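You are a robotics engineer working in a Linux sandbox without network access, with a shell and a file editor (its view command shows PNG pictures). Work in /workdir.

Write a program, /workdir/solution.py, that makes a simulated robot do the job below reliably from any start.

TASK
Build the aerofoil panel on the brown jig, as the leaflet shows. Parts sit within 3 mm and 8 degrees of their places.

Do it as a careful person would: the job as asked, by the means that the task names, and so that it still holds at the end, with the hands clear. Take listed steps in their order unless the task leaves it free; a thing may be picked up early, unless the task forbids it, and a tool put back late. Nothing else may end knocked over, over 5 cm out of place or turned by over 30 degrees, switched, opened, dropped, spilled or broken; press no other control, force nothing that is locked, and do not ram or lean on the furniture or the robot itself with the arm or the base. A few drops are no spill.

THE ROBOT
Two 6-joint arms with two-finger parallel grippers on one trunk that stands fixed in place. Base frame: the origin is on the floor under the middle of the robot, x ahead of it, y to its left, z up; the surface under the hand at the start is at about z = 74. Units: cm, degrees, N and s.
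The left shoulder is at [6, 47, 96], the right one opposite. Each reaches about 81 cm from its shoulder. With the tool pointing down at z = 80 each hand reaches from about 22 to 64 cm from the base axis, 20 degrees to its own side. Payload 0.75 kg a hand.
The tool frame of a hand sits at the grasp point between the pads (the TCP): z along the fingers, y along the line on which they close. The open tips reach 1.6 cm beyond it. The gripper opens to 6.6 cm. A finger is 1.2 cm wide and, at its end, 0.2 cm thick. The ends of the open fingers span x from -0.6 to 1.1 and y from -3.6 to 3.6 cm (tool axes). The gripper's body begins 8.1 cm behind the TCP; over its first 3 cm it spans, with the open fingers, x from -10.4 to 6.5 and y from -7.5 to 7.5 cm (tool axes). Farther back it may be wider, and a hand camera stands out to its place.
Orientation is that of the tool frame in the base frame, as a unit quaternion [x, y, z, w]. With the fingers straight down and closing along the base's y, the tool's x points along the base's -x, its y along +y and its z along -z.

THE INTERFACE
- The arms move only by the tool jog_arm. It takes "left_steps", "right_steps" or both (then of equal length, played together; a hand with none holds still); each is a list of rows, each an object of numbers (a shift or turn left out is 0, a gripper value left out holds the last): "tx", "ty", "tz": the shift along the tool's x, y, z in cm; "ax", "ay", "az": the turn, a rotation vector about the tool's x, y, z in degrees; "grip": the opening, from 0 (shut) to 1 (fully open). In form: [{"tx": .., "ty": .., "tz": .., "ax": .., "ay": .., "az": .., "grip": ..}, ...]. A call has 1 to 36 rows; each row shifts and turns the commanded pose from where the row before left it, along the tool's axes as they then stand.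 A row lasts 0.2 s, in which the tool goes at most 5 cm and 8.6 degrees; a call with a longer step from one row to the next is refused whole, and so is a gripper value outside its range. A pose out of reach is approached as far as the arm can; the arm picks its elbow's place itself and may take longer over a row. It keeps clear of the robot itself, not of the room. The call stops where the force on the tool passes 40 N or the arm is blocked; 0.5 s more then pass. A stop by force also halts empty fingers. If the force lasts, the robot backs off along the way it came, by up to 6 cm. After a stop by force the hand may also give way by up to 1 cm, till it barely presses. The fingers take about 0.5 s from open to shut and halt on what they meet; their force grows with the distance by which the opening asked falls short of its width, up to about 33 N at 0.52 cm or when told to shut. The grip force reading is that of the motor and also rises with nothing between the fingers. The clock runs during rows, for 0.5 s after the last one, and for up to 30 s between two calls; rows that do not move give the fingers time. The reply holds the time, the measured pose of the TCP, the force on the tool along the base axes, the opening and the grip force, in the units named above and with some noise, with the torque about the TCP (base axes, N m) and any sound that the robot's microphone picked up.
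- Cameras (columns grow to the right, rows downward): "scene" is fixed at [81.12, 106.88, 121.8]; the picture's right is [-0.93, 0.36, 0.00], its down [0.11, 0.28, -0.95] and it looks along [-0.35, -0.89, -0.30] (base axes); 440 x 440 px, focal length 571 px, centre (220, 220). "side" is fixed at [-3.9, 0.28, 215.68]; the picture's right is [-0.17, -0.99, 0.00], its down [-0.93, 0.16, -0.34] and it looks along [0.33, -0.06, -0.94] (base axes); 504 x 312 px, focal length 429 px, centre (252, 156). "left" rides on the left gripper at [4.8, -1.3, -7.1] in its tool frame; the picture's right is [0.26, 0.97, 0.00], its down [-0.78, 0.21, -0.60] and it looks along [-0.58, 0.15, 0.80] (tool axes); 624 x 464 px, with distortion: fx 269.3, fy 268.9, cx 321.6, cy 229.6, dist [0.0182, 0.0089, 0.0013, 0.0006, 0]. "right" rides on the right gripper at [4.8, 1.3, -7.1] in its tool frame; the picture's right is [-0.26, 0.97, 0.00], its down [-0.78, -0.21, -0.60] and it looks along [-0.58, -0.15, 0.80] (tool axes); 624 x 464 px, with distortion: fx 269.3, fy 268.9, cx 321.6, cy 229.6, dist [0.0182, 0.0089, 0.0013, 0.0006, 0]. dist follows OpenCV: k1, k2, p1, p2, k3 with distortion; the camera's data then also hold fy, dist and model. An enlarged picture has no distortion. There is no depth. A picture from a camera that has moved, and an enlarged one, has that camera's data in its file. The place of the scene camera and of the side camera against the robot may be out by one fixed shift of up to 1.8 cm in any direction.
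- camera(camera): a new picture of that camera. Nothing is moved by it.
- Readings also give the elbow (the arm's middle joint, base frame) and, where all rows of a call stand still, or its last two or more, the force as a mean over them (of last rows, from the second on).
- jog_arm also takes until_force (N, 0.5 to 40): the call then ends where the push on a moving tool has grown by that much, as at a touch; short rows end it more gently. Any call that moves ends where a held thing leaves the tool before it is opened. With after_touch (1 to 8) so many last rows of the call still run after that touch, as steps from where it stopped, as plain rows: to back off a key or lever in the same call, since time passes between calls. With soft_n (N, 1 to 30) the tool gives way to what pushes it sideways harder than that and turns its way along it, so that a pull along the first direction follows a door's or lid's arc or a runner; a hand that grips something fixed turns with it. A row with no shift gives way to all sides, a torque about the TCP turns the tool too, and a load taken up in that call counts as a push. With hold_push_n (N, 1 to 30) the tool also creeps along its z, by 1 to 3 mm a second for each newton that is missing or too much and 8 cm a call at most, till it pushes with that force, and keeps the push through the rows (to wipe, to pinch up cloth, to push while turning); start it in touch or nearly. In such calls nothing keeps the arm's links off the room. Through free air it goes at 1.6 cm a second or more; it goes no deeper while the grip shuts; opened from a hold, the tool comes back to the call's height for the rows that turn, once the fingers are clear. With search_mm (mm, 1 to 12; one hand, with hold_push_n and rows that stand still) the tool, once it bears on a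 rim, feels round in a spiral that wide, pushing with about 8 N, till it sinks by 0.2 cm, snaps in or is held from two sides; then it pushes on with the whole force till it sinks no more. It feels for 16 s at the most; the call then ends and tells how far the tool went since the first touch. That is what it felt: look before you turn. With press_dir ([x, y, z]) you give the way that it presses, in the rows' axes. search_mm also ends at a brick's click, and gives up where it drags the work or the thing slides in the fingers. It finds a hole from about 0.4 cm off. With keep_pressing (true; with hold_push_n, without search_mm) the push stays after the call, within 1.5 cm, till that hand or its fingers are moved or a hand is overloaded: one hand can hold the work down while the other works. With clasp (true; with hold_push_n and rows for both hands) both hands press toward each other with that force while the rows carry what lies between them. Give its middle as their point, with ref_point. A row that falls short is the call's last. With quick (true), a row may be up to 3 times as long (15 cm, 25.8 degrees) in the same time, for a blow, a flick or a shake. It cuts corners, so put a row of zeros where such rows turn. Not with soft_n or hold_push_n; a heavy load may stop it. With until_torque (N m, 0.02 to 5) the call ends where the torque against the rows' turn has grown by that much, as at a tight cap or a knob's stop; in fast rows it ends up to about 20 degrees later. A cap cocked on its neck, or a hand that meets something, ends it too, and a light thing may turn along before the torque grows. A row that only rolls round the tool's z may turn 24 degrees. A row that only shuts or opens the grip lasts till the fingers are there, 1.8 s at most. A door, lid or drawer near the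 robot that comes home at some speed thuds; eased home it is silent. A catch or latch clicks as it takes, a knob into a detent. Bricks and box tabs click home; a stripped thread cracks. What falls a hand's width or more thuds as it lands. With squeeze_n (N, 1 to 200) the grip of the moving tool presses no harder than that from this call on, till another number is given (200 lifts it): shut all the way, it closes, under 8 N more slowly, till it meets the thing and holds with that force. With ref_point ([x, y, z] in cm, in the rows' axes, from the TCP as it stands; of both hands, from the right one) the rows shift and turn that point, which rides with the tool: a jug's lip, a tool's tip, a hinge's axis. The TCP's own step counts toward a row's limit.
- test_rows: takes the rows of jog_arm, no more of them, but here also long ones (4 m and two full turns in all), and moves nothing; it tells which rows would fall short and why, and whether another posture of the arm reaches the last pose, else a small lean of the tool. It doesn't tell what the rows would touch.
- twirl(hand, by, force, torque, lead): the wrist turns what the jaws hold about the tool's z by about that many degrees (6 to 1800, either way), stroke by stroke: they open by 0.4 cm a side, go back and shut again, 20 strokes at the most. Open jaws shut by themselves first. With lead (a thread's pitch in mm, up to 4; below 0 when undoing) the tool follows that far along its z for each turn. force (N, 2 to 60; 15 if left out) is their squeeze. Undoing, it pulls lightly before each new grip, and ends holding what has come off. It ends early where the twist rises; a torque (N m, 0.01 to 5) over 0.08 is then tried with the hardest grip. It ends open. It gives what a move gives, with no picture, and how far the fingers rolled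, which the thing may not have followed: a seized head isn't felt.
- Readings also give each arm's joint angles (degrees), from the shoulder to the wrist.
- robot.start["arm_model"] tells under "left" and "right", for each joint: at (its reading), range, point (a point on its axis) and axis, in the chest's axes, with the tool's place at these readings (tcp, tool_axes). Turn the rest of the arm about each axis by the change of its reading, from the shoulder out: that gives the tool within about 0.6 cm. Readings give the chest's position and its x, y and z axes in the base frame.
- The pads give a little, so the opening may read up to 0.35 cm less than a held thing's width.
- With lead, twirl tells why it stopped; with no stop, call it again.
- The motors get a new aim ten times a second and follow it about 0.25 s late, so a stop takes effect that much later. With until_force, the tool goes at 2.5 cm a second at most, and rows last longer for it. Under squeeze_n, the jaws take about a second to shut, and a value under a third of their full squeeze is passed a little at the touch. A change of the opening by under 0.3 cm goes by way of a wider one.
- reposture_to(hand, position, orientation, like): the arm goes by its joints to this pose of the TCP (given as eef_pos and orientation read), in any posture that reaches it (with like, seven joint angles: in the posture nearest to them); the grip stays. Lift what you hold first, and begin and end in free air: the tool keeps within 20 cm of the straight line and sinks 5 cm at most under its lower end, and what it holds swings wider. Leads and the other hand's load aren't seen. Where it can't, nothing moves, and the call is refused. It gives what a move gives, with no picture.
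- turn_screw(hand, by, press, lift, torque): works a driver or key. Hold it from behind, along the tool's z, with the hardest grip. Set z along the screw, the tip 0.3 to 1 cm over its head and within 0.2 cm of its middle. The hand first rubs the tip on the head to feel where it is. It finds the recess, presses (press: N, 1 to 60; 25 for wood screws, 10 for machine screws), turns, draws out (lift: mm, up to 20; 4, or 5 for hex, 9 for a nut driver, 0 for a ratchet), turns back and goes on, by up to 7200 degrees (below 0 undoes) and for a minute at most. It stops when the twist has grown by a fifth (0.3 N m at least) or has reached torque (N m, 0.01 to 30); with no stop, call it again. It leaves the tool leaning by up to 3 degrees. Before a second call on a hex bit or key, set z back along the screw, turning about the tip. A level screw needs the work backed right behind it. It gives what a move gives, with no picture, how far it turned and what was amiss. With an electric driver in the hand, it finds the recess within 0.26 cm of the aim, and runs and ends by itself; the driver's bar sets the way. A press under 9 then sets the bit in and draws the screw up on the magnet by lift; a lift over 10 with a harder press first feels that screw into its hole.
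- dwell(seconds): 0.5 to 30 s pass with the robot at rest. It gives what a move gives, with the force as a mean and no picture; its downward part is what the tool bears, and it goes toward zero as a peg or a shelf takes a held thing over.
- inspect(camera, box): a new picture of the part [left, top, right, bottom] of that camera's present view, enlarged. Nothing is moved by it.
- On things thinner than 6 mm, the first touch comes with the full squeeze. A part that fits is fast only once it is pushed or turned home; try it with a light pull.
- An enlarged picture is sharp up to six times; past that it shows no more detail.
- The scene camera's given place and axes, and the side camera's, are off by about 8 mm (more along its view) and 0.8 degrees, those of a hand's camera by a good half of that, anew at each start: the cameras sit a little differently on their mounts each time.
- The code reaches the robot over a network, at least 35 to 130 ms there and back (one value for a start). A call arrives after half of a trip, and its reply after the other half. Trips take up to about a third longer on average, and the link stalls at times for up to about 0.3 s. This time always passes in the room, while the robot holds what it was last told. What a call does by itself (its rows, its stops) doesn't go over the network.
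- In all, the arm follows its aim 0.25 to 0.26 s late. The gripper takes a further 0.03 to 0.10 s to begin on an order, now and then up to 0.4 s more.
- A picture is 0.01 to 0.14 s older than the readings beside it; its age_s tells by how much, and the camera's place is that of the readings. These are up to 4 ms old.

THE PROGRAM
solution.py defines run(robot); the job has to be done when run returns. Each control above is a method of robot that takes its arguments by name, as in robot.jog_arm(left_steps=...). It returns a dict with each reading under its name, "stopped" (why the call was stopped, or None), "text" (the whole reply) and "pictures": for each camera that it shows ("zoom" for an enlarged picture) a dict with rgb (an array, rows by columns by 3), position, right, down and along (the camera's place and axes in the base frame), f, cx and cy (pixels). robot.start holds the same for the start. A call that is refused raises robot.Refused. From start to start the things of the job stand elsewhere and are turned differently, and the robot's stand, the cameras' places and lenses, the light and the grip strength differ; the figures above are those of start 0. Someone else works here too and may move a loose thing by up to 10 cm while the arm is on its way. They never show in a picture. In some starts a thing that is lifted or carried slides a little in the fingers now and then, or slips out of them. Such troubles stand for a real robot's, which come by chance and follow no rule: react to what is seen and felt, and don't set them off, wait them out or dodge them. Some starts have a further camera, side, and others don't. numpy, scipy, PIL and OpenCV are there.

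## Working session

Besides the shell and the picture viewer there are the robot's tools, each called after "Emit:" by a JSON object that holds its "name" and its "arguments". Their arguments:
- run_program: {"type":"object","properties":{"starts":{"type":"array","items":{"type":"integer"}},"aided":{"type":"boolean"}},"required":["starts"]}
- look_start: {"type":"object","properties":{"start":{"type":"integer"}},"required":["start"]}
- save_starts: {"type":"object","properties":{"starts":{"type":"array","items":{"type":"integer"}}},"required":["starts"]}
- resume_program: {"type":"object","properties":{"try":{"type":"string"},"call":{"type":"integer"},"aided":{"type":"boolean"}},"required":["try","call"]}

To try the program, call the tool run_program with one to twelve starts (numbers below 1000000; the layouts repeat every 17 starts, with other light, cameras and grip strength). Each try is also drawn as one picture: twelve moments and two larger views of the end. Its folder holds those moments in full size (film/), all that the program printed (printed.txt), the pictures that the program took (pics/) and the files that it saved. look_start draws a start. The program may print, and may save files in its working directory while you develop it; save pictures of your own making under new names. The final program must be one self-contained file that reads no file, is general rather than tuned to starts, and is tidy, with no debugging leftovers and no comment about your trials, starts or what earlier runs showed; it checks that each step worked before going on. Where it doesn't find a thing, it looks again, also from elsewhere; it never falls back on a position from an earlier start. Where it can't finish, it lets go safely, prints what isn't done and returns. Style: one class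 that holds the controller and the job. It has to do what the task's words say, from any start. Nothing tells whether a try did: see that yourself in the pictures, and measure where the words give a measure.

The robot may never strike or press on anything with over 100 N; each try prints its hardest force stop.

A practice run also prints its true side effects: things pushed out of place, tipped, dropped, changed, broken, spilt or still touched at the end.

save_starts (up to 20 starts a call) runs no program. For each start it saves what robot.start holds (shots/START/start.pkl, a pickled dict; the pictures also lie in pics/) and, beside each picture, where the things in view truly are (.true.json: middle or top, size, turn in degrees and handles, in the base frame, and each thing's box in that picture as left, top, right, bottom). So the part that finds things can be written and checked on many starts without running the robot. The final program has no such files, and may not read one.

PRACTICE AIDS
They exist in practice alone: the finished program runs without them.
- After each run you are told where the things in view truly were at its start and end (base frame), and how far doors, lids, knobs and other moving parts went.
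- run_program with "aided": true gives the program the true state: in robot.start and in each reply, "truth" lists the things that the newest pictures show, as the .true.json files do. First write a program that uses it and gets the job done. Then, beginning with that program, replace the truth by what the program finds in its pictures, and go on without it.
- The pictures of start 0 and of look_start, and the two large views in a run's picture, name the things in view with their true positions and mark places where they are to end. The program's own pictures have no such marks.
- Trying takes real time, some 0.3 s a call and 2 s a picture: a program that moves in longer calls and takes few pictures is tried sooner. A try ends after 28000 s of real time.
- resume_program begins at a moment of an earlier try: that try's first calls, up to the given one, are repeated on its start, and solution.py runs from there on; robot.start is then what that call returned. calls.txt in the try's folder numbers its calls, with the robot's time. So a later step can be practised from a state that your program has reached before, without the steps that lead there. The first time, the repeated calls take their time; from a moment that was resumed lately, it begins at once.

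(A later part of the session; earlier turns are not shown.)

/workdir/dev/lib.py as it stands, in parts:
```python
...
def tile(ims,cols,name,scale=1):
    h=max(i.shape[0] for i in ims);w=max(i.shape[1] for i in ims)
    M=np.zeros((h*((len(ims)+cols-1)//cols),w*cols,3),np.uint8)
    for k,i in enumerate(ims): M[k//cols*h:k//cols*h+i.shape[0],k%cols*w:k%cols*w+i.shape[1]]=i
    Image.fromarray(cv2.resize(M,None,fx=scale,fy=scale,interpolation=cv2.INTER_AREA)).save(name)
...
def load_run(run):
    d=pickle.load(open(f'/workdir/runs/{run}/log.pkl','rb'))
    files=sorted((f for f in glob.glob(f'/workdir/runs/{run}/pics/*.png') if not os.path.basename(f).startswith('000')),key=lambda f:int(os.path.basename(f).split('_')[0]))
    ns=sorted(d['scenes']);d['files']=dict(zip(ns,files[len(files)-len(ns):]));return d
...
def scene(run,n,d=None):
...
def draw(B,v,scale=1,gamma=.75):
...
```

```bash
cd /workdir && sed -n 80,140p dev/lib.py; cat dev/m3.py; python - <<'E'
from PIL import Image
import numpy as np
for n,pts in (('027_left',[(330,80),(400,120),(100,30),(520,30),(300,420)]),('032_left',[(330,80),(400,120),(100,100)]),('006_right',[(330,40),(150,120),(40,100)])):
    im=np.array(Image.open(f'runs/047_start339/pics/{n}.png')).astype(float)
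    for x,y in pts:
        c=im[y-4:y+5,x-4:x+5,:3].mean((0,1)); l=np.log(c+25); print(n,(x,y),c.round(),'r-b %.2f r-g %.2f'%(l[0]-l[2],l[0]-l[1]))
E
```

```text
    for f in glob.glob(f'/workdir/shots/{st%17}/pics/*.true.json'):
        for t in json.load(open(f))['things']: T[tuple(t['centre'])]=t
    return list(T.values())
def load_run(run):
    d=pickle.load(open(f'/workdir/runs/{run}/log.pkl','rb'))
    files=sorted((f for f in glob.glob(f'/workdir/runs/{run}/pics/*.png') if not os.path.basename(f).startswith('000')),key=lambda f:int(os.path.basename(f).split('_')[0]))
    ns=sorted(d['scenes']);d['files']=dict(zip(ns,files[len(files)-len(ns):]));return d
_B={}
def scene(run,n,d=None):
    "builder with the world as at picture n, and the view"
    d=d or load_run(run);s=d['scenes'][n];f=d['files'][n]
    pic=json.load(open(f[:-3]+'json'));pic['rgb']=np.array(Image.open(f).convert('RGB'))
    st=int(run.split('start')[1].split('_')[0]);B=_B.get(st) or builder(st);_B[st]=B
    B.things=B.things[:8];B.jig.place=s['jig'];B.reference=B.jig.shape
    if s['jig'] is not None: B.furnish()
    for k,T in s['fixtures'].items(): getattr(B,k).place=T
    for a,(w,T) in zip(B.arms,s['bodies']): a.body.shape,a.body.place,a.width,a.held=gripper(opened(w,0)),T,w,None
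    arm=getattr(B,s['arm']);arm.mount=s['mount']
    for name,T,seated,held in s['things']:
        t=Thing(B.kinds[name].shape,T,B.kinds[name]);t.seat=True if seated else None;B.things.append(t)
        if seated and 'rib' in name: B.reference=Shape().add(B.reference,np.eye(4)).add(t.shape,inv(B.jig.place)@T)
        if held:
            a=arm if s['hold'] is not None else B.other(arm);a.held=t;a.hold=inv(a.body.place)@T
    v=View(pic);v.camera,v.arm=s['camera'],arm;v.fingers=carry(inv(arm.mount),arm.body.shape.triangles);v.free=v.valid.copy()
    for t in v.pixel(v.fingers): cv2.fillConvexPoly(v.free,np.clip(t,-3000,3000).astype(np.int32),0)
    return B,v
def draw(B,v,scale=1,gamma=.75):
    im=(255*(np.clip(v.rgb,0,255)/255)**gamma).astype(np.uint8);im=cv2.resize(im,None,fx=scale,fy=scale,interpolation=cv2.INTER_CUBIC)
    for t in B.things:
        if t.place is None or not len(t.shape.edges): continue
        T=inv(v.camera)@t.place;P,_,_=v.edges(t.shape,T,B.screens(v,t),3.5/scale)
        c=(255,0,255) if B.holder(t) else (0,255,255) if t.kind and t.seat is None else (0,255,0)
        for u in (v.pixel(carry(T,P))+.5)*scale-.5: im[int(round(u[1])),int(round(u[0]))]=c
    return im
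from lib import *
for r in sorted(glob.glob('/workdir/runs/03[13]_start*')):
    st=int(r.split('start')[1]);B=builder(st);o=[]
    for arm in B.arms:
        fs=sorted(glob.glob(r+f'/pics/*_{arm.name}.png'),key=lambda f:int(f.split('/')[-1].split('_')[0]))[1:6 if st==209 else 2]
        for f in fs:
            pic=json.load(open(f[:-3]+'json'));pic['rgb']=np.array(Image.open(f).convert('RGB'));v=View(pic);v.free=v.valid.copy()
            for t in v.pixel(carry(inv(arm.mount),gripper(6.6).triangles)): cv2.fillConvexPoly(v.free,np.clip(t,-3000,3000).astype(np.int32),0)
            a,b=B.find_jig(v);o.append(f"{arm.name[0]}{'' if a is None else a[:2,3].round().astype(int)}{'+' if b is not None else '-'}")
    print(st,*o,end=' | ')
027_left (330, 80) [147. 136.  99.] r-b 0.33 r-g 0.07
027_left (400, 120) [155. 145. 108.] r-b 0.31 r-g 0.06
027_left (100, 30) [136. 162. 176.] r-b -0.22 r-g -0.15
027_left (520, 30) [142. 168. 182.] r-b -0.21 r-g -0.14
027_left (300, 420) [167. 192. 201.] r-b -0.16 r-g -0.12
032_left (330, 80) [143. 132.  95.] r-b 0.34 r-g 0.07
032_left (400, 120) [158. 147. 107.] r-b 0.32 r-g 0.06
032_left (100, 100) [119. 141. 153.] r-b -0.21 r-g -0.14
006_right (330, 40) [153. 129.  93.] r-b 0.41 r-g 0.14
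006_right (150, 120) [149. 123.  83.] r-b 0.48 r-g 0.17
006_right (40, 100) [115. 121. 125.] r-b -0.07 r-g -0.04
```

```bash
cd /workdir && awk '/=== 1 /,/=== 3 /' runs/047_start332/trace.txt | grep -v -e ' cal ' | cut -c1-170 | head -120
```

```text
  92  === 1 end rib -16.2
  92  PICK left tip[-6.8 .0 1.2] z[.7 .0 -.7] cam[.7 .0 .7]
  95   track l ok [.93 .77] [-.16 -.18 -.12][-2.9 .5 -.1] @ [-1.46 26.36 -.22][-2.8 .3 -.1]
  95   again 0.00 [-.16 -.18 -.12 -2.93 .46 -.11]
  97   steady 1 [.10 .01 .06] [-.2 .1 .2]
  99   steady 1 [.05 .06 -.00] [.2 -.2 -.2]
 100   grip l 0 -> 0.48 25.8
 102   track l ok [.89 .73] [.01 -.01 .03][.0 -.2 -.9] @ [-1.31 26.48 5.02][-3.8 .9 1.0]
 102  HAND_OVER left tip[-.1 .0 1.2] z[-.3 .0 -1.0] cam[-1.0 .0 .3]
 102   slow route 1.2
 105   track l ok [.86 .72] [.02 -.00 -.06][1.4 .2 -.5] @ [-15.43 15.62 15.48][13.8 -24.2 -138.0]
 108   track r ok [.69 .57] [.15 .09 .18][-.1 -.5 -.2] @ [-15.07 15.57 15.43][13.4 -24.8 -137.8]
 110   steady 1 [.03 -.19 -.06] [-.1 .3 -.3]
 112   steady 1 [.03 .03 .02] [.1 -.2 -.0]
 113   grip r 0 -> 0.5 26.2
 114   grip l 1.4 -> 1.39 0.1
 117   track r ok [.74 .63] [.04 -.01 -.04][-.0 .3 -.1] @ [-15.24 15.53 15.34][14.3 -24.3 -138.2]
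 117  INSERT right 
 121   track r ok [.72 .62] [.03 -.01 -.04][-.1 .5 -.1] @ [.06 -16.01 2.54][.0 .1 -.0]
 122   steady 1 [-.03 .09 -.02] [.2 -.2 .1]
 123   track r ok [.70 .58] [.04 -.01 -.05][-.2 .7 -.0] @ [-.00 -16.13 1.99][.2 .1 .0]
 124   steady 1 [.00 -.01 .11] [.1 .2 .0]
 128   lower [.11 -.07 1.57 s-0.0] [-.01 .00 1.24 s0.0] [.03 .02 1.21 s0.5] [.05 .03 1.21 s0.8]
 129   track r ok [.71 .54] [.03 -.02 -.01][-.0 .2 -.1] @ [.04 -16.17 1.03][-.1 -.7 .1]
 129   misfit [.05 1.12]
 130   rub 0.3 [.05 -.02 -.03]
 130   lower 
 131   track r ok [.72 .56] [.04 -.02 -.06][-.2 1.0 .1] @ [.08 -16.18 1.05][-.0 -.1 -.1]
 131   misfit [.08 1.06]
 132   rub 0.5 [.10 .06 -.07]
 132   lower 
 133   track r ok [.70 .51] [.05 -.02 -.07][-.1 .2 -.2] @ [.19 -16.14 .99][.1 -.9 -.0]
 133   misfit [.18 1.12]
 135   track r ok [.69 .59] [.06 -.01 -.10][-.2 1.4 -.0] @ [.14 -16.01 2.34][-.0 .5 -.2]
 136   steady 1 [.14 .12 .09] [.1 -.4 -.2]
 137   track r ok [.74 .59] [.06 -.01 -.12][-.1 1.6 .0] @ [.17 -16.07 2.10][.0 -.2 -.2]
 143   steady 6 [-.04 -.01 -.13] [-.2 .1 -.1]
 147   lower [-.06 .04 1.38 s-0.0] [-.03 .02 1.17 s0.2] [.04 .06 1.17 s0.6] [.06 .03 1.18 s1.0]
 148   track r ok [.75 .53] [.06 -.02 -.10][-.2 1.8 .2] @ [.03 -16.16 1.03][.4 .1 .0]
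 148   misfit [.05 1.05]
 149   rub 0.3 [.22 .07 -.00]
 149   lower 
 150   track r ok [.67 .50] [.07 .03 .01][-.0 -1.7 -.7] @ [.37 -16.02 .92][.7 -3.9 .6]
 150   misfit [.36 1.49]
 151   rub 0.5 [.03 -.11 -.04]
 151   lower 
 152   track r ok [.69 .50] [.07 -.02 -.12][-.1 1.8 -.2] @ [.36 -16.18 .99][.4 -.8 .2]
 152   misfit [.34 1.11]
 154   track r ok [.72 .58] [.08 -.01 -.16][-.1 3.1 -.0] @ [.21 -16.08 2.61][.4 .5 .3]
 155   steady 1 [.10 -.02 .18] [.2 -.1 .2]
 156   track r ok [.71 .58] [.08 -.01 -.17][-.2 2.9 -.1] @ [.12 -16.19 2.18][.4 -.3 .2]
 158   steady 2 [-.03 -.06 .04] [-.3 .2 .1]
 162   lower [.08 .12 1.60 s0.0] [.01 .01 1.22 s0.0] [.03 -.02 1.19 s0.5] [.03 -.01 1.17 s0.8]
 163   track r ok [.73 .50] [.08 -.02 -.15][-.5 3.6 .2] @ [.02 -16.22 1.00][.2 .3 -.2]
 163   misfit [.07 1.04]
 164   rub 0.3 [.04 .05 -.01]
 164   lower 
 165   track r ok [.75 .55] [.08 -.01 -.19][-.2 3.6 .1] @ [.06 -16.19 1.03][-.2 .5 -.3]
 165   misfit [.09 1.10]
 166   rub 0.5 [.01 -.12 -.00]
 166   lower 
 167   track r ok [.76 .58] [.09 -.01 -.20][-.2 3.5 .1] @ [.08 -16.29 1.03][-.1 .2 -.3]
 167   misfit [.16 1.06]
 168  RECOVER Failed('the end rib does not go in')
 170  track r ok [.76 .63] [.09 -.01 -.19][-.2 3.3 -.0] @ [-.06 -16.21 7.29][.2 -.3 -.2]
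 170  INSERT right 
 173   track r ok [.73 .61] [.09 -.01 -.20][-.2 3.1 -.1] @ [-.10 -16.06 2.53][.0 .0 .0]
 174   steady 1 [-.05 -.01 -.05] [.0 .1 .2]
 175   track r ok [.72 .60] [.10 -.01 -.22][-.4 3.6 -.0] @ [-.06 -16.20 1.98][.2 .6 .0]
 179   steady 4 [-.02 .07 -.05] [.3 -.1 .1]
 183   lower [-.01 -.07 1.48 s-0.0] [-.00 -.04 1.19 s0.1] [.00 -.03 1.18 s0.5] [.01 -.03 1.18 s0.9]
 184   track r ok [.75 .54] [.09 -.01 -.22][-.1 4.1 .0] @ [-.02 -16.24 1.01][-.4 .6 -.1]
 184   misfit [.05 1.09]
 185   rub 0.3 [.38 .19 -.03]
 185   lower 
 186   track r ok [.74 .54] [.10 -.02 -.22][-.3 3.5 .0] @ [.39 -16.03 .99][.3 -.4 -.2]
 186   misfit [.43 1.06]
 187   rub 0.5 [-.05 -.11 -.03]
 187   lower 
 188   track r ok [.72 .49] [.10 -.02 -.21][-.1 2.9 -.2] @ [.36 -16.16 .95][.0 -1.4 .3]
 188   misfit [.34 1.15]
 190   track r ok [.71 .51] [.11 -.01 -.27][-.1 4.9 .1] @ [.14 -16.09 2.42][-.1 1.2 .1]
 191   steady 1 [.15 .07 .28] [.1 -.2 -.0]
 192   track r ok [.76 .60] [.11 -.01 -.27][-.2 4.7 .0] @ [.18 -16.12 2.27][.2 -.4 .0]
 194   steady 2 [-.06 -.00 -.08] [-.1 -.0 .1]
 198   lower [-.10 -.03 1.40 s-0.0] [.15 .02 1.20 s0.1] [.19 .01 1.16 s0.5] [.19 .01 1.15 s0.9]
 199   track r ok [.74 .53] [.11 -.02 -.27][-.3 5.5 -.0] @ [.17 -16.19 1.00][.4 .4 -.3]
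 199   misfit [.19 1.05]
 200   rub 0.3 [.03 .01 .01]
 200   lower 
 201   track r ok [.72 .51] [.12 -.02 -.31][-.3 5.2 .2] @ [.20 -16.17 1.03][.1 .1 -.2]
 201   misfit [.21 1.05]
 202   rub 0.5 [-.14 -.05 -.07]
 202   lower 
 203   track r ok [.75 .53] [.13 -.01 -.33][-.1 5.5 .0] @ [.07 -16.25 1.00][-.0 .3 -.2]
 203   misfit [.11 1.04]
 205   track r ok [.73 .60] [.13 -.01 -.33][-.1 5.8 .1] @ [-.04 -16.07 2.26][-.0 .9 -.0]
 205   steady 0 [-.00 .13 .26] [-.0 .9 -.0]
 206   track r ok [.74 .61] [.13 -.01 -.31][-.1 5.7 .1] @ [-.03 -16.07 2.25][-.0 .9 -.1]
 208   steady 2 [.03 -.04 -.04] [-.1 -.3 .0]
 212   lower [-.08 -.04 1.44 s-0.0] [.05 .10 1.23 s0.1] [.09 .10 1.16 s0.5] [.09 .09 1.16 s0.9]
 213   track r ok [.75 .52] [.13 -.02 -.33][-.3 6.1 -.1] @ [.07 -16.07 1.01][.5 .2 .2]
 213   misfit [.17 1.04]
 214   rub 0.3 [.09 .04 -.02]
 214   lower 
 215   track r ok [.75 .45] [.13 -.02 -.35][-.4 7.0 .3] @ [.18 -16.04 1.00][.5 .4 -.2]
 215   misfit [.26 1.06]
 216   rub 0.5 [-.07 -.19 -.02]
 216   lower 
 217   track r ok [.74 .51] [.14 -.01 -.38][-.2 6.7 .0] @ [.11 -16.23 1.01][.4 .4 -.2]
 217   misfit [.13 1.06]
 218  RECOVER Failed('the end rib does not go in')
 220  track r ok [.78 .61] [.14 -.01 -.38][-.2 6.2 -.0] @ [-.12 -16.24 7.64][.3 .6 .2]
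 220  INSERT right 
 223   track r ok [.73 .56] [.14 -.01 -.39][-.4 6.3 -.0] @ [-.09 -16.23 2.27][.3 -.1 -.4]
 223   steady 0 [-.10 -.05 .27] [.3 -.1 -.4]
 224   track r ok [.75 .57] [.14 -.01 -.38][-.4 6.3 -.0] @ [-.10 -16.24 2.26][.3 -.1 -.4]
 226   steady 2 [.07 -.04 -.06] [-.1 -.0 -.1]
 230   lower [.08 -.01 1.59 s0.1] [-.07 -.06 1.27 s0.2] [-.06 -.04 1.15 s0.5] [.02 .03 1.16 s0.9]
 231   track r ok [.73 .49] [.14 -.01 -.38][-.1 6.5 .1] @ [.02 -16.19 1.01][-.3 .2 .0]
```

Emit:
{"name": "save_starts", "arguments": {"starts": [400,401,402,403,404,405,406,407,408,409,410,411,412,413,414,415,416,417,418,419]}}

```text
shots/400: start.pkl, pics/000_scene.true.json, pics/000_right.true.json, pics/000_left.true.json, pics/000_side.true.json
shots/401: start.pkl, pics/000_scene.true.json, pics/000_right.true.json, pics/000_left.true.json, pics/000_side.true.json
shots/402: start.pkl, pics/000_scene.true.json, pics/000_right.true.json, pics/000_left.true.json, pics/000_side.true.json
shots/403: start.pkl, pics/000_scene.true.json, pics/000_right.true.json, pics/000_left.true.json, pics/000_side.true.json
shots/404: start.pkl, pics/000_scene.true.json, pics/000_right.true.json, pics/000_left.true.json, pics/000_side.true.json
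shots/405: start.pkl, pics/000_scene.true.json, pics/000_right.true.json, pics/000_left.true.json, pics/000_side.true.json
shots/406: start.pkl, pics/000_scene.true.json, pics/000_right.true.json, pics/000_left.true.json, pics/000_side.true.json
shots/407: start.pkl, pics/000_scene.true.json, pics/000_right.true.json, pics/000_left.true.json, pics/000_side.true.json
shots/408: start.pkl, pics/000_scene.true.json, pics/000_right.true.json, pics/000_left.true.json, pics/000_side.true.json
shots/409: start.pkl, pics/000_scene.true.json, pics/000_right.true.json, pics/000_left.true.json, pics/000_side.true.json
shots/410: start.pkl, pics/000_scene.true.json, pics/000_right.true.json, pics/000_left.true.json, pics/000_side.true.json
shots/411: start.pkl, pics/000_scene.true.json, pics/000_right.true.json, pics/000_left.true.json, pics/000_side.true.json
shots/412: start.pkl, pics/000_scene.true.json, pics/000_right.true.json, pics/000_left.true.json, pics/000_side.true.json
shots/413: start.pkl, pics/000_scene.true.json, pics/000_right.true.json, pics/000_left.true.json, pics/000_side.true.json
shots/414: start.pkl, pics/000_scene.true.json, pics/000_right.true.json, pics/000_left.true.json, pics/000_side.true.json
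shots/415: start.pkl, pics/000_scene.true.json, pics/000_right.true.json, pics/000_left.true.json, pics/000_side.true.json
shots/416: start.pkl, pics/000_scene.true.json, pics/000_right.true.json, pics/000_left.true.json, pics/000_side.true.json
shots/417: start.pkl, pics/000_scene.true.json, pics/000_right.true.json, pics/000_left.true.json, pics/000_side.true.json
shots/418: start.pkl, pics/000_scene.true.json, pics/000_right.true.json, pics/000_left.true.json, pics/000_side.true.json
shots/419: start.pkl, pics/000_scene.true.json, pics/000_right.true.json, pics/000_left.true.json, pics/000_side.true.json
```

```bash
cd /workdir && awk '/=== 1 /,/=== 4 /' runs/047_start332/trace.txt | awk '$1>=255' | grep -v -e ' cal ' -e 'steady' -e 'rub' -e misfit -e 'lower $' | cut -c1-150 | awk '/lower/{n=split($0,a,"["); print $1, "lower last [" a[n]; next} {print}' | awk '/track/{if(prev~/track/){next}} {print; prev=$0}' | head -150
```

```text
260 lower last [.11 -.12 1.20 s0.7]
 261   track r ok [.75 .58] [.03 -.01 -.12][-.4 .8 .2] @ [.07 -16.29 1.03][.2 .2 -.4]
 266  RECOVER Failed('the end rib does not go in')
 268  track r ok [.85 .68] [.03 -.01 -.13][-.3 .6 -.1] @ [-.35 -16.43 8.00][.3 -.0 .6]
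 268  HAND_OVER right tip[1.9 .0 1.2] z[-.0 .0 1.0] cam[-1.0 .0 -.0]
 270   track r ok [.89 .70] [.05 -.01 -.14][-.2 .8 .0] @ [-9.75 1.20 21.21][107.0 -.4 14.9]
 278   grip l 0 -> 0.53 26.2
 279   grip r 1.4 -> 1.39 0.0
 282   track l ok [.95 .89] [.14 -.00 .06][-.2 .4 -.1] @ [-9.67 1.14 21.41][107.0 -.4 14.7]
 282  HAND_OVER left tip[-.1 .0 1.1] z[.0 .0 -1.0] cam[-1.0 .0 -.0]
 284   track l ok [1.00 .95] [.14 -.01 .02][-.3 -.0 -.1] @ [-4.75 8.08 26.38][98.3 -32.4 43.3]
 292   grip r 0 -> 0.5 25.7
 293   grip l 1.4 -> 1.43 0.1
 296   track r ok [.85 .76] [-.08 -.01 .13][-.3 -.3 -.0] @ [-4.70 8.31 26.56][99.2 -32.6 43.4]
 296  INSERT right 
 299   track r ok [.75 .70] [-.06 -.01 .13][-.3 -.2 -.0] @ [-.32 -16.05 2.48][-.0 .2 .0]
309 lower last [.19 .03 1.17 s1.0]
 310   track r ok [.79 .68] [-.05 -.02 .11][.3 .9 .0] @ [.16 -16.19 1.00][-.6 .2 .0]
326 lower last [.14 .11 1.17 s0.9]
 327   track r ok [.75 .61] [-.03 -.02 .04][-.0 1.7 .1] @ [.14 -16.10 .99][-.1 .1 -.0]
343 lower last [.16 .05 1.17 s0.7]
 344   track r ok [.76 .58] [-.02 -.02 -.03][-.0 3.3 .0] @ [.17 -16.15 1.02][-.1 .3 -.0]
 349  RECOVER Failed('the end rib does not go in')
 351  track r ok [.78 .58] [-.00 -.00 -.10][-.2 4.0 -.2] @ [.14 -16.28 7.62][.1 .8 .3]
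 351  INSERT right 
 354   track r ok [.75 .56] [-.02 -.01 -.06][-.3 3.5 .0] @ [.13 -16.08 2.47][.2 -.5 -.4]
362 lower last [.09 .09 1.20 s0.8]
 363   track r ok [.76 .54] [-.02 -.01 -.06][-.3 4.3 .1] @ [.10 -16.10 1.04][.2 .2 .0]
377 lower last [.14 .01 1.19 s0.7]
 378   track r ok [.74 .52] [-.01 -.02 -.13][.4 6.0 .3] @ [.14 -16.23 1.04][-.9 .2 -.2]
393 lower last [.17 -.03 1.17 s1.0]
 394   track r ok [.74 .52] [-.00 -.02 -.21][.2 7.1 -.0] @ [.13 -16.23 1.03][-.3 .2 .0]
 399  RECOVER Failed('the end rib does not go in')
 401  track r ok [.79 .63] [-.01 -.01 -.08][-.1 -.3 .1] @ [-.13 -15.70 7.06][.7 .6 -.7]
 401  INSERT right 
 404   track r ok [.77 .59] [.01 -.01 -.10][-.1 .1 .1] @ [-.13 -15.93 2.44][-.2 .7 .1]
413 lower last [.25 .04 1.19 s0.9]
 414   track r ok [.74 .56] [.01 -.02 -.10][-.1 .9 .0] @ [.24 -16.13 1.03][.1 .2 .0]
428 lower last [.06 -.04 1.18 s0.9]
 429   track r ok [.72 .52] [.01 -.02 -.16][.1 1.5 .2] @ [.02 -16.25 1.03][-.2 .1 -.4]
449 lower last [.20 .06 1.19 s0.9]
 450   track r ok [.72 .53] [.01 -.02 -.22][.3 2.8 .0] @ [.20 -16.14 1.03][-.3 .2 -.1]
 455  RECOVER Failed('the end rib does not go in')
 457  track r ok [.82 .62] [.00 -.02 -.27][-.1 2.3 .0] @ [.31 -16.02 7.30][.7 -.0 .1]
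 457  HAND_OVER right tip[-2.1 .0 .8] z[.7 .0 .7] cam[.7 .0 -.7]
 459   track r ok [.84 .65] [-.02 -.01 -.25][-.4 2.1 .0] @ [-13.66 8.30 24.25][62.4 82.1 -20.3]
 465   grip l 0 -> 0.53 26.3
 466   grip r 1.4 -> 1.39 0.1
 469   track l ok [.88 .72] [.08 .00 -.02][-.2 -.1 -.1] @ [-13.48 8.33 24.26][62.0 81.8 -20.3]
 469  HAND_OVER left tip[-.1 .0 1.2] z[.3 .0 -1.0] cam[1.0 .0 .3]
 471   track l ok [.87 .68] [.10 -.01 -.03][-.4 -.4 -.1] @ [-9.64 3.91 18.64][50.9 73.6 -26.2]
 478   grip r 0 -> 0.48 26.4
 479   grip l 1.4 -> 1.43 0.1
 482   track r ok [.86 .73] [.05 .00 .05][-.2 .5 .0] @ [-9.64 4.12 18.20][50.6 73.2 -26.2]
 482  INSERT right 
 485   track r ok [.80 .66] [.03 -.00 .07][-.2 .8 .2] @ [-.12 -16.06 2.34][-.1 -.1 -.3]
497 lower last [.02 .08 1.18 s0.6]
 498   track r ok [.80 .66] [.04 .00 .07][-.4 1.4 .2] @ [.17 -16.11 1.03][-.2 -1.0 .1]
516 lower last [.04 .14 .69 s0.7]
 517   track r ok [.80 .60] [-.04 .00 -.18][-1.3 1.7 .4] @ [.05 -16.10 .75][-1.3 -.7 -.3]
521 lower last [.04 .00 .03 s0.3]
 522   track r ok [.79 .63] [-.08 .00 -.28][-.5 .8 .3] @ [-.03 -16.17 -.09][1.0 .8 -.1]
 524   grip r 1.1 -> 1.09 0.0
 526   grip r 6.6 -> 6.59 0.0
 527   track r ok [.84 .70] [-.01 -.01 -.13][1.2 .3 -.1] @ [-.01 -16.21 -.13][1.2 .3 -.1]
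 527  === 2 plywood rib -11.5
 527  PICK left tip[-6.8 .0 1.2] z[.7 .0 -.7] cam[.7 .0 .7]
 530   track l ok [.93 .72] [-.17 -.01 -.14][-2.8 .4 -.0] @ [-1.47 23.93 -.25][-2.6 .3 .0]
 530   again 0.00 [-.17 -.01 -.14 -2.76 .44 -.04]
 535   grip l 0 -> 0.29 26.1
 537   track l ok [.97 .81] [-.01 .00 .05][.5 1.0 -.3] @ [-1.32 24.08 4.61][-2.5 .1 1.1]
 537  HAND_OVER left tip[-.1 .0 1.2] z[-.3 .0 -1.0] cam[-1.0 .0 .3]
 539   track l ok [.97 .80] [-.01 .00 .10][.7 .3 -.4] @ [-16.17 8.70 14.66][-.4 11.4 -45.3]
 546   grip r 0 -> 0.29 26.2
 547   grip l 1.2 -> 1.2 0.1
 551   track r ok [.90 .71] [-.01 -.02 -.19][-.5 2.0 .1] @ [-16.11 8.44 14.78][.5 12.8 -45.6]
 551  INSERT right 
 554   track r ok [.88 .72] [-.01 -.02 -.18][-.6 2.8 .3] @ [-.22 -11.54 2.37][-.1 1.2 -.1]
562 lower last [-.02 .06 1.17 s0.9]
 563   track r ok [.89 .65] [-.01 -.01 -.27][-.4 5.0 .3] @ [-.08 -11.47 1.09][-.0 1.9 .0]
577 lower last [.13 -.00 1.22 s0.8]
 578   track r ok [.92 .66] [-.00 -.02 -.24][.1 6.6 .0] @ [.03 -11.49 1.01][-.4 1.8 .2]
593 lower last [.11 .00 1.08 s0.7]
 594   track r ok [.92 .70] [.00 -.01 -.34][.0 5.9 -.0] @ [.09 -11.46 .99][-.5 .3 -.2]
 599  RECOVER Failed('the plywood rib does not go in')
 601  track r ok [.89 .63] [.01 -.03 -.27][-.5 4.2 -.4] @ [.37 -11.28 7.20][.1 -1.5 .1]
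 601  INSERT right 
 604   track r ok [.85 .59] [.01 -.04 -.18][-.7 2.1 -.7] @ [-.22 -11.47 2.60][.3 -2.0 .1]
612 lower last [.05 .06 .99 s0.9]
 613   track r ok [.91 .70] [.04 -.02 -.36][-.2 4.7 .5] @ [-.04 -11.39 1.00][-.7 2.3 -.9]
631 lower last [.12 .10 1.14 s0.8]
 632   track r ok [.89 .59] [.04 -.02 -.45][-.9 6.6 .6] @ [.08 -11.40 1.07][.5 1.6 -.3]
649 lower last [.04 .08 1.18 s0.7]
 650   track r ok [.88 .65] [.01 -.02 -.04][-.2 .8 -.1] @ [.01 -11.43 1.06][-.1 1.4 .3]
 655  RECOVER Failed('the plywood rib does not go in')
 657  track r ok [.91 .70] [.01 -.02 -.06][-.4 .6 .1] @ [.00 -11.59 7.17][.3 1.2 .7]
 657  INSERT right 
 660   track r ok [.85 .63] [.01 -.02 -.05][-.6 .9 .2] @ [-.09 -11.52 2.37][.1 .6 -.3]
668 lower last [.17 .07 1.25 s0.7]
 669   track r ok [.89 .65] [.01 -.00 -.13][-.7 .8 .5] @ [.16 -11.40 1.18][.5 -.4 -.4]
671 lower last [.20 .00 1.22 s0.7]
 672   track r ok [.91 .63] [.01 -.02 -.06][-.2 1.8 .2] @ [.17 -11.52 1.02][-.3 .8 .2]
687 lower last [-.15 .17 1.04 s0.7]
 688   track r ok [.93 .74] [.01 -.02 -.10][-.2 1.0 .3] @ [-.19 -11.35 .93][-.1 .2 -.3]
690 lower last [-.08 .13 .83 s0.7]
 691   track r ok [.85 .61] [.15 -.05 -.02][.6 -1.3 .1] @ [-.16 -11.35 .58][-.6 -2.4 .2]
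693 lower last [-.15 .07 .55 s0.7]
 694   track r ok [.88 .61] [.32 -.01 -.42][.1 1.6 .5] @ [-.32 -11.41 .88][.3 2.1 -.5]
707 lower last [.05 .05 1.14 s1.0]
 708   track r ok [.91 .71] [.00 -.01 .00][-.3 1.1 .3] @ [.06 -11.40 1.00][-.1 1.6 .1]
 713  RECOVER Failed('the plywood rib does not go in')
 715  track r ok [.92 .77] [.02 -.02 -.06][-.4 .5 .2] @ [-.22 -11.44 6.90][.4 1.6 .5]
 715  HAND_OVER right tip[-2.1 .0 1.2] z[-.0 .0 1.0] cam[-1.0 .0 -.0]
 717   track r ok [.87 .66] [.03 -.01 -.12][-.4 -.4 .1] @ [-10.71 13.11 28.36][111.3 -28.7 36.6]
 723   grip l 0 -> 0.29 25.9
 724   grip r 1.2 -> 1.2 0.1
 727   track l ok [.88 .73] [-.01 -.00 .04][-.2 .1 -.3] @ [-10.72 12.95 28.47][111.2 -28.6 36.9]
 727  HAND_OVER left tip[-.1 .0 1.1] z[.0 .0 -1.0] cam[-1.0 .0 -.0]
 729   track l ok [.91 .76] [-.01 .00 .09][-.1 -.1 -.2] @ [-4.32 8.34 23.30][65.9 91.9 -63.5]
 736   grip r 0 -> 0.29 26.5
 737   grip l 1.2 -> 1.2 0.1
 740   track r ok [.86 .80] [.03 -.00 .08][-.3 .0 .1] @ [-4.37 8.47 23.58][66.0 91.8 -63.3]
 740  INSERT right 
 743   track r ok [.89 .68] [.02 -.00 .06][-.4 -.4 .1] @ [.07 -11.35 2.71][.4 -.6 .3]
753 lower last [-.09 .05 -.
 754   track r ok [.91 .72] [.18 -.01 -.07][.3 -.5 .5] @ [-.23 -11.48 .00][-.9 .1 -.1]
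 756   grip r 0.9 -> 0.99 0.1
 758   grip r 6.6 -> 6.55 0.0
 759   track r ok [.75 .62] [-.05 -.01 -.01][.9 -.2 -.4] @ [-.05 -11.51 -.01][.9 -.2 -.4]
 759  === 3 plywood rib -6.9
 759  PICK left tip[1.9 .0 .9] z[-.5 .0 -.9] cam[-.9 .0 .5]
 762   track l ok [.76 .67] [-.06 -.07 -.19][-.2 .1 .1] @ [-1.37 42.07 -.26][-.0 -.0 .1]
 762   again 0.00 [-.06 -.07 -.19 -.17 .13 .06]
 769   grip l 0 -> 0.32 25.9
 771   track l ok [.97 .86] [.06 -.01 -.10][-1.1 .7 -.6] @ [-1.38 42.02 4.67][1.3 .7 -.1]
 771  HAND_OVER left tip[-2.1 .0 1.5] z[.7 .0 -.7] cam[.7 .0 .7]
 773   track l ok [.94 .83] [.05 -.00 -.04][-.8 .7 -.5] @ [-5.13 12.96 19.85][-28.1 -29.3 30.0]
 780   grip r 0 -> 0.32 26.2
 781   grip l 1.2 -> 1.22 0.0
 784   track r ok [.83 .68] [-.06 -.00 .02][-.9 -.1 -.8] @ [-5.06 13.09 20.01][-29.1 -29.9 29.8]
 784  INSERT right 
 787   track r ok [.77 .54] [-.13 -.03 .43][-1.1 -3.5 -.7] @ [-.01 -6.83 1.73][-.4 3.1 .2]
 787  INSERT right 
 790   track r ok [.81 .62] [-.03 -.01 -.35][-1.1 .8 -.7] @ [-.42 -7.09 2.43][.0 -.8 .0]
803 lower last [.06 .03 .10 
 804   track r ok [.77 .51] [-.03 -.01 -.37][-2.2 -.1 -1.1] @ [.00 -6.90 -.04][-1.0 .7 -.3]
 806   grip r 0.9 -> 0.84 0.0
 808   grip r 6.6 -> 6.59 0.1
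 809   track r ok [.73 .60] [.03 -.02 -.05][1.5 .1 -.3] @ [.03 -6.92 -.05][1.5 .1 -.3]
 809  === 4 plywood rib -2.3
```

```bash
cd /workdir/dev && grep ' cal ' ../runs/047_start332/trace.txt | head -20; python - <<'E'
from lib import *
run='047_start332';d=load_run(run)
ims=[]
for n in (129,163,310,522):
    B,v=scene(run,n,d)
    raw=(255*(np.clip(v.rgb,0,255)/255)**.75).astype(np.uint8)
    im=draw(B,v,3)
    ims.append(im[0:1000,450:1450])
tile(ims,2,'../tmp/m.png',.9)
E
```

```text
   7  cal r False 0.41 229 [.00 .00 .00 .00 .00 .00]
   9  cal r False 0.36 135 [.00 .00 .00 .00 .00 .00]
  11  cal r False 0.31 175 [.00 .00 .00 .00 .00 .00]
  13  cal r False 0.32 174 [.00 .00 .00 .00 .00 .00]
  19  cal r False 0.32 238 [.00 .00 .00 .00 .00 .00]
  71   cal r True 0.78 364 [.17 .03 .07 -.17 .17 .05]
 121   cal r True 0.48 53 [.02 .01 .02 -.01 .02 -.01]
 123   cal r True 0.47 54 [-.02 .03 .01 -.02 -.02 -.01]
 129   cal r True 0.51 57 [-.00 -.02 -.02 .02 .00 .00]
 131   cal r True 0.49 53 [.01 .01 -.00 -.01 .00 .01]
 133   cal r True 0.48 49 [-.02 -.00 .00 .00 -.01 -.02]
 135   cal r True 0.48 51 [-.00 -.01 .01 .00 -.00 -.00]
 137   cal r True 0.53 54 [.01 -.00 .00 -.01 .01 .00]
 148   cal r True 0.50 55 [-.00 -.01 -.02 .02 -.01 .01]
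 150   cal r True 0.51 51 [.02 .01 .00 -.01 .02 -.00]
 152   cal r True 0.50 52 [.01 .01 .00 -.01 -.00 .01]
 154   cal r True 0.46 45 [-.03 -.01 -.01 .02 -.02 -.02]
 156   cal r True 0.53 50 [.02 .00 .00 -.00 .02 .02]
 163   cal r True 0.51 48 [-.01 -.01 .00 .01 -.00 -.01]
 165   cal r True 0.51 49 [.00 .01 .00 -.00 -.00 .00]
```

View /workdir/tmp/m.png

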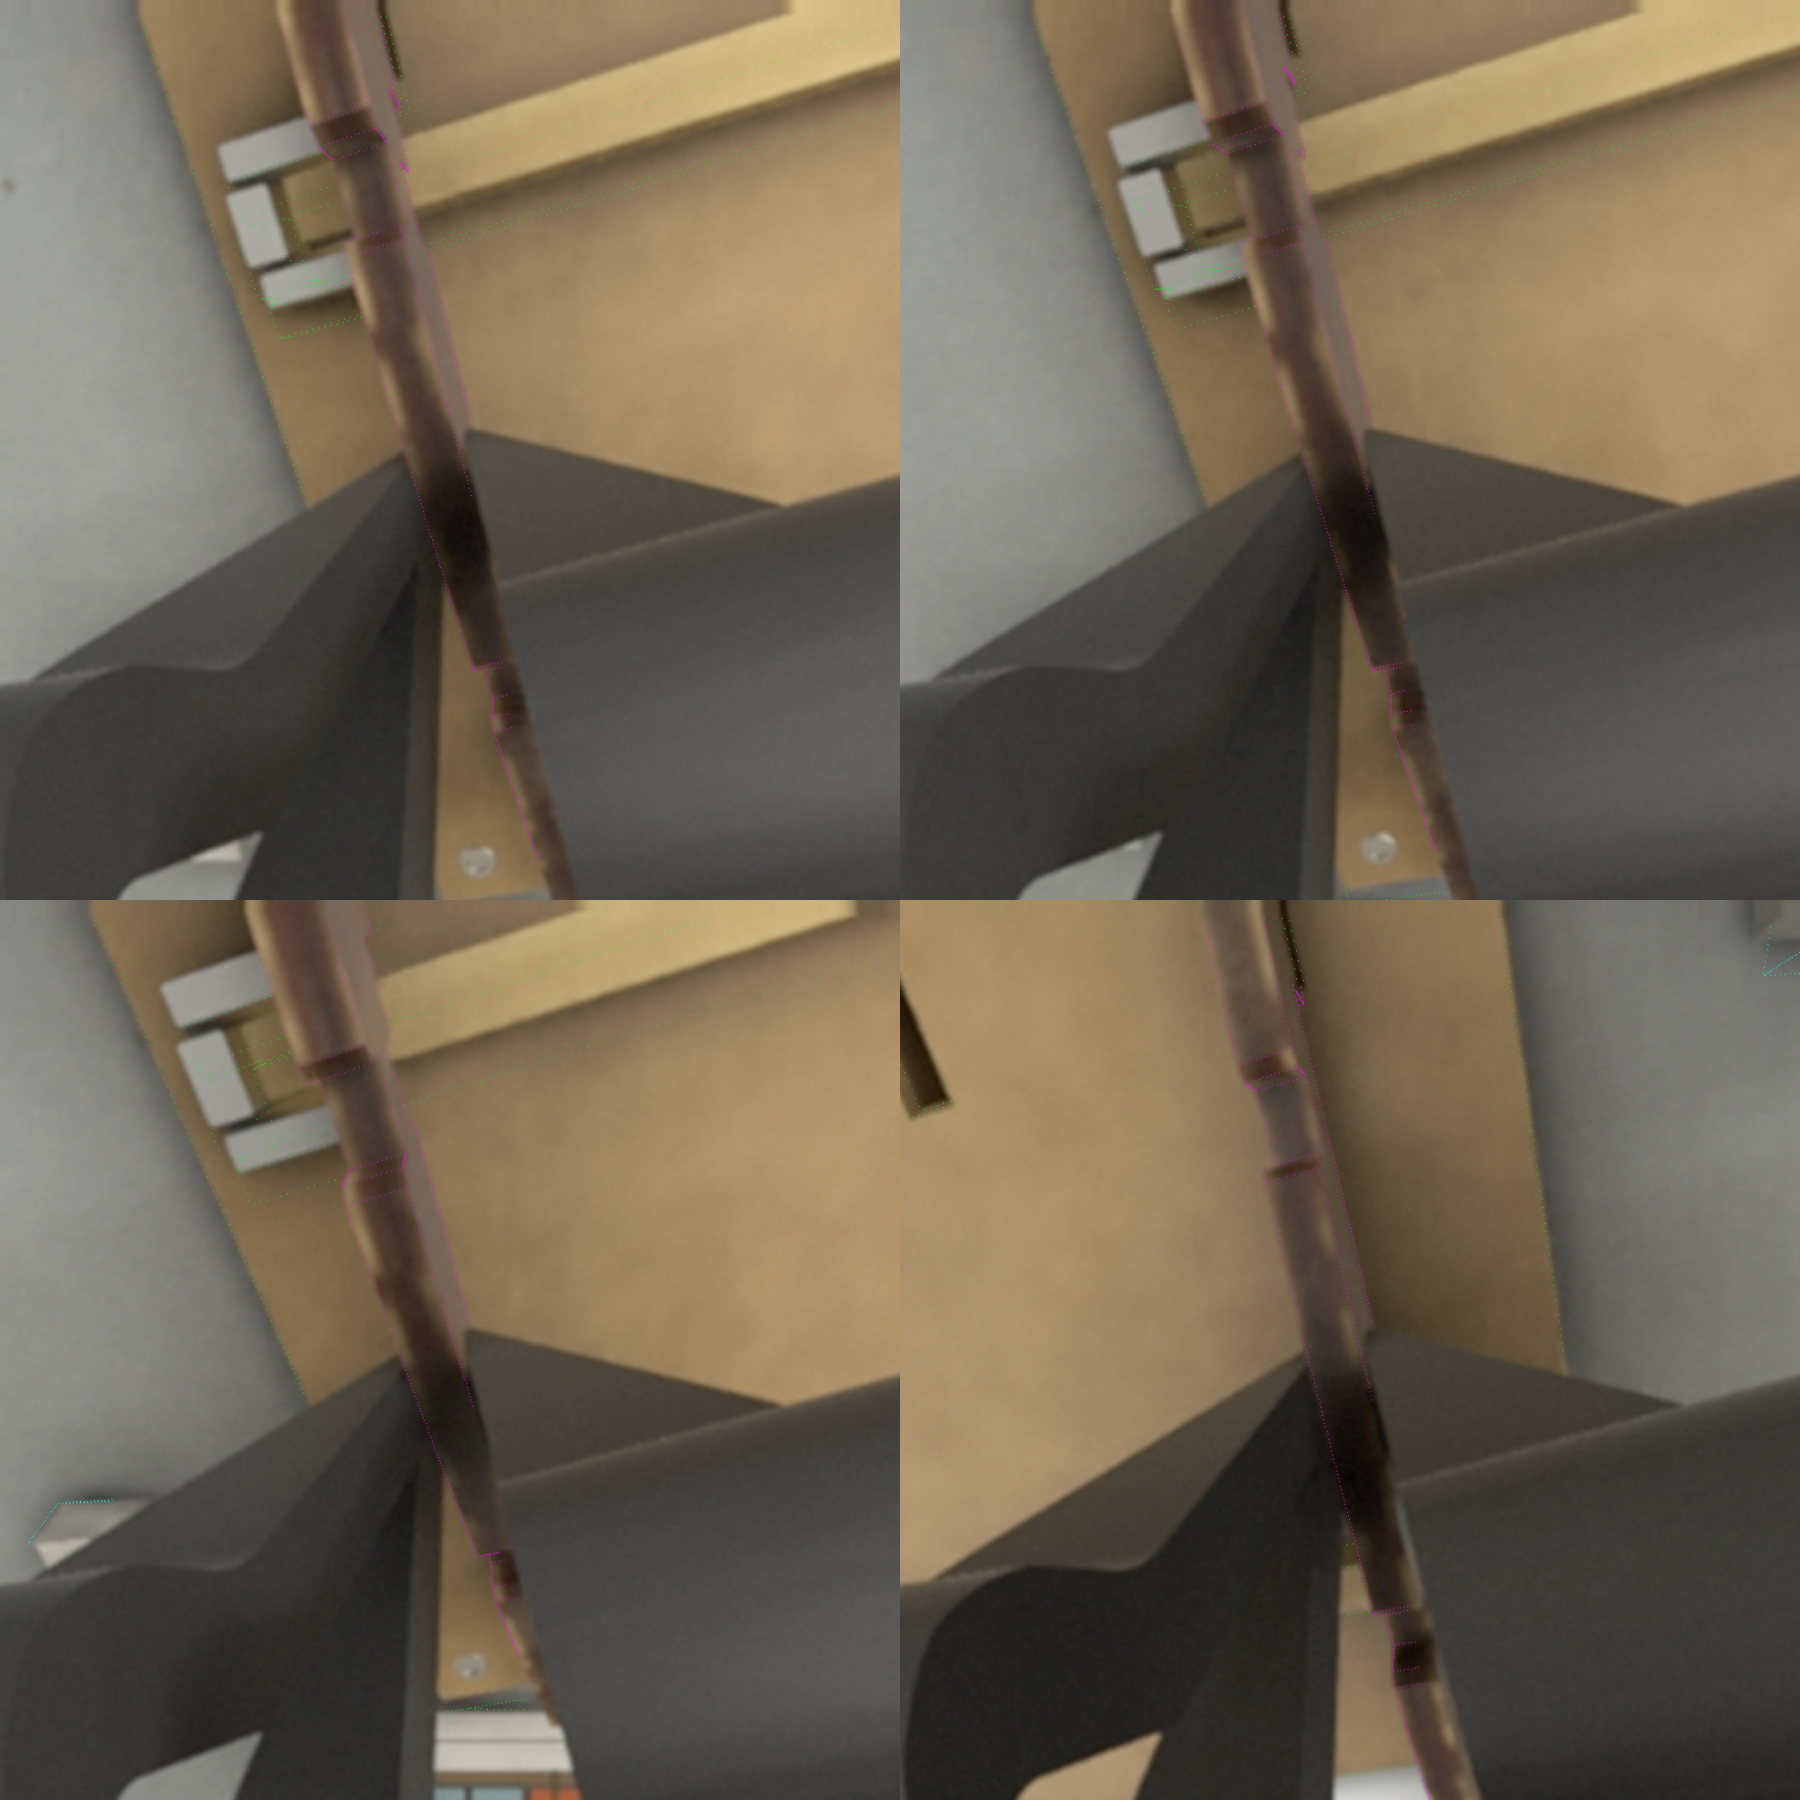

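```bash
cd /workdir/dev && python - <<'E'
from lib import *
run='047_start332';d=load_run(run)
print(sorted(d['scenes'])[:20])
ims=[]
for n in sorted(d['scenes'])[:9]:
    B,v=scene(run,n,d)
    for t in (B.leaflet,B.rack,B.stand): t.place=None
    im=draw(B,v,2); cv2.putText(im,str(n),(20,900),0,2,(255,0,0),3)
    ims.append(im)
tile([i[:700] for i in ims[:6]],2,'../tmp/m.png',.8)
E
grep -c 'cal . False' ../runs/04[37]*/trace.txt ../runs/03[78]*/trace.txt | awk -F: '$2>0' | tr '\n' ' '; echo; for f in ../runs/04[357]*/trace.txt ../runs/03[178]*/trace.txt; do awk -v f=$f '$1<45 && /cal . False/{print f, $0}' $f | cut -c1-70; done
```

```text
[5, 7, 9, 11, 13, 15, 17, 19, 22, 24, 26, 28, 30, 32, 34, 36, 38, 40, 42, 44]
../runs/043_start121/trace.txt:2 ../runs/043_start122/trace.txt:1 ../runs/043_start124/trace.txt:7 ../runs/043_start125/trace.txt:21 ../runs/043_start127/trace.txt:1 ../runs/043_start128/trace.txt:4 ../runs/043_start130/trace.txt:2 ../runs/043_start209/trace.txt:4 ../runs/047_start332/trace.txt:5 ../runs/037_start209/trace.txt:3 
../runs/043_start124/trace.txt    7  cal r False 0.41 240 [.00 .00 .00
../runs/043_start124/trace.txt    9  cal r False 0.27 106 [.00 .00 .00
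../runs/043_start124/trace.txt   11  cal r False 0.31 165 [.00 .00 .00
../runs/043_start124/trace.txt   13  cal r False 0.35 238 [.00 .00 .00
../runs/043_start128/trace.txt    7  cal r False 0.43 269 [.00 .00 .00
../runs/043_start128/trace.txt    9  cal r False 0.36 139 [.00 .00 .00
../runs/043_start128/trace.txt   11  cal r False 0.29 176 [.00 .00 .00
../runs/043_start128/trace.txt   13  cal r False 0.37 216 [.00 .00 .00
../runs/043_start209/trace.txt   13  cal r False 0.36 245 [.00 .00 .00
../runs/043_start209/trace.txt   15  cal r False 0.45 359 [.00 .00 .00
../runs/045_start28/trace.txt   13  cal r False 0.42 240 [.00 .00 .00 
../runs/045_start79/trace.txt    7  cal r False 0.39 232 [.00 .00 .00 
../runs/045_start79/trace.txt    9  cal r False 0.34 137 [.00 .00 .00 
../runs/045_start79/trace.txt   11  cal r False 0.18 103 [.00 .00 .00 
../runs/045_start79/trace.txt   13  cal r False 0.38 207 [.00 .00 .00 
../runs/047_start332/trace.txt    7  cal r False 0.41 229 [.00 .00 .00
../runs/047_start332/trace.txt    9  cal r False 0.36 135 [.00 .00 .00
../runs/047_start332/trace.txt   11  cal r False 0.31 175 [.00 .00 .00
../runs/047_start332/trace.txt   13  cal r False 0.32 174 [.00 .00 .00
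../runs/047_start332/trace.txt   19  cal r False 0.32 238 [.00 .00 .00
../runs/031_start107/trace.txt    7  cal r False 0.43 232 [-.23 -.07 .
../runs/031_start107/trace.txt    9  cal r False 0.31 109 [-.21 -.01 .
../runs/031_start107/trace.txt   11  cal r False 0.19 98 [.44 -.13 -.2
../runs/031_start107/trace.txt   13  cal r False 0.38 250 [-.28 -.04 -
../runs/037_start209/trace.txt    9  cal r False 0.36 139 [.00 .00 .00
../runs/037_start209/trace.txt   11  cal r False 0.44 248 [.00 .00 .00
../runs/037_start209/trace.txt   13  cal r False 0.42 289 [.00 .00 .00
```

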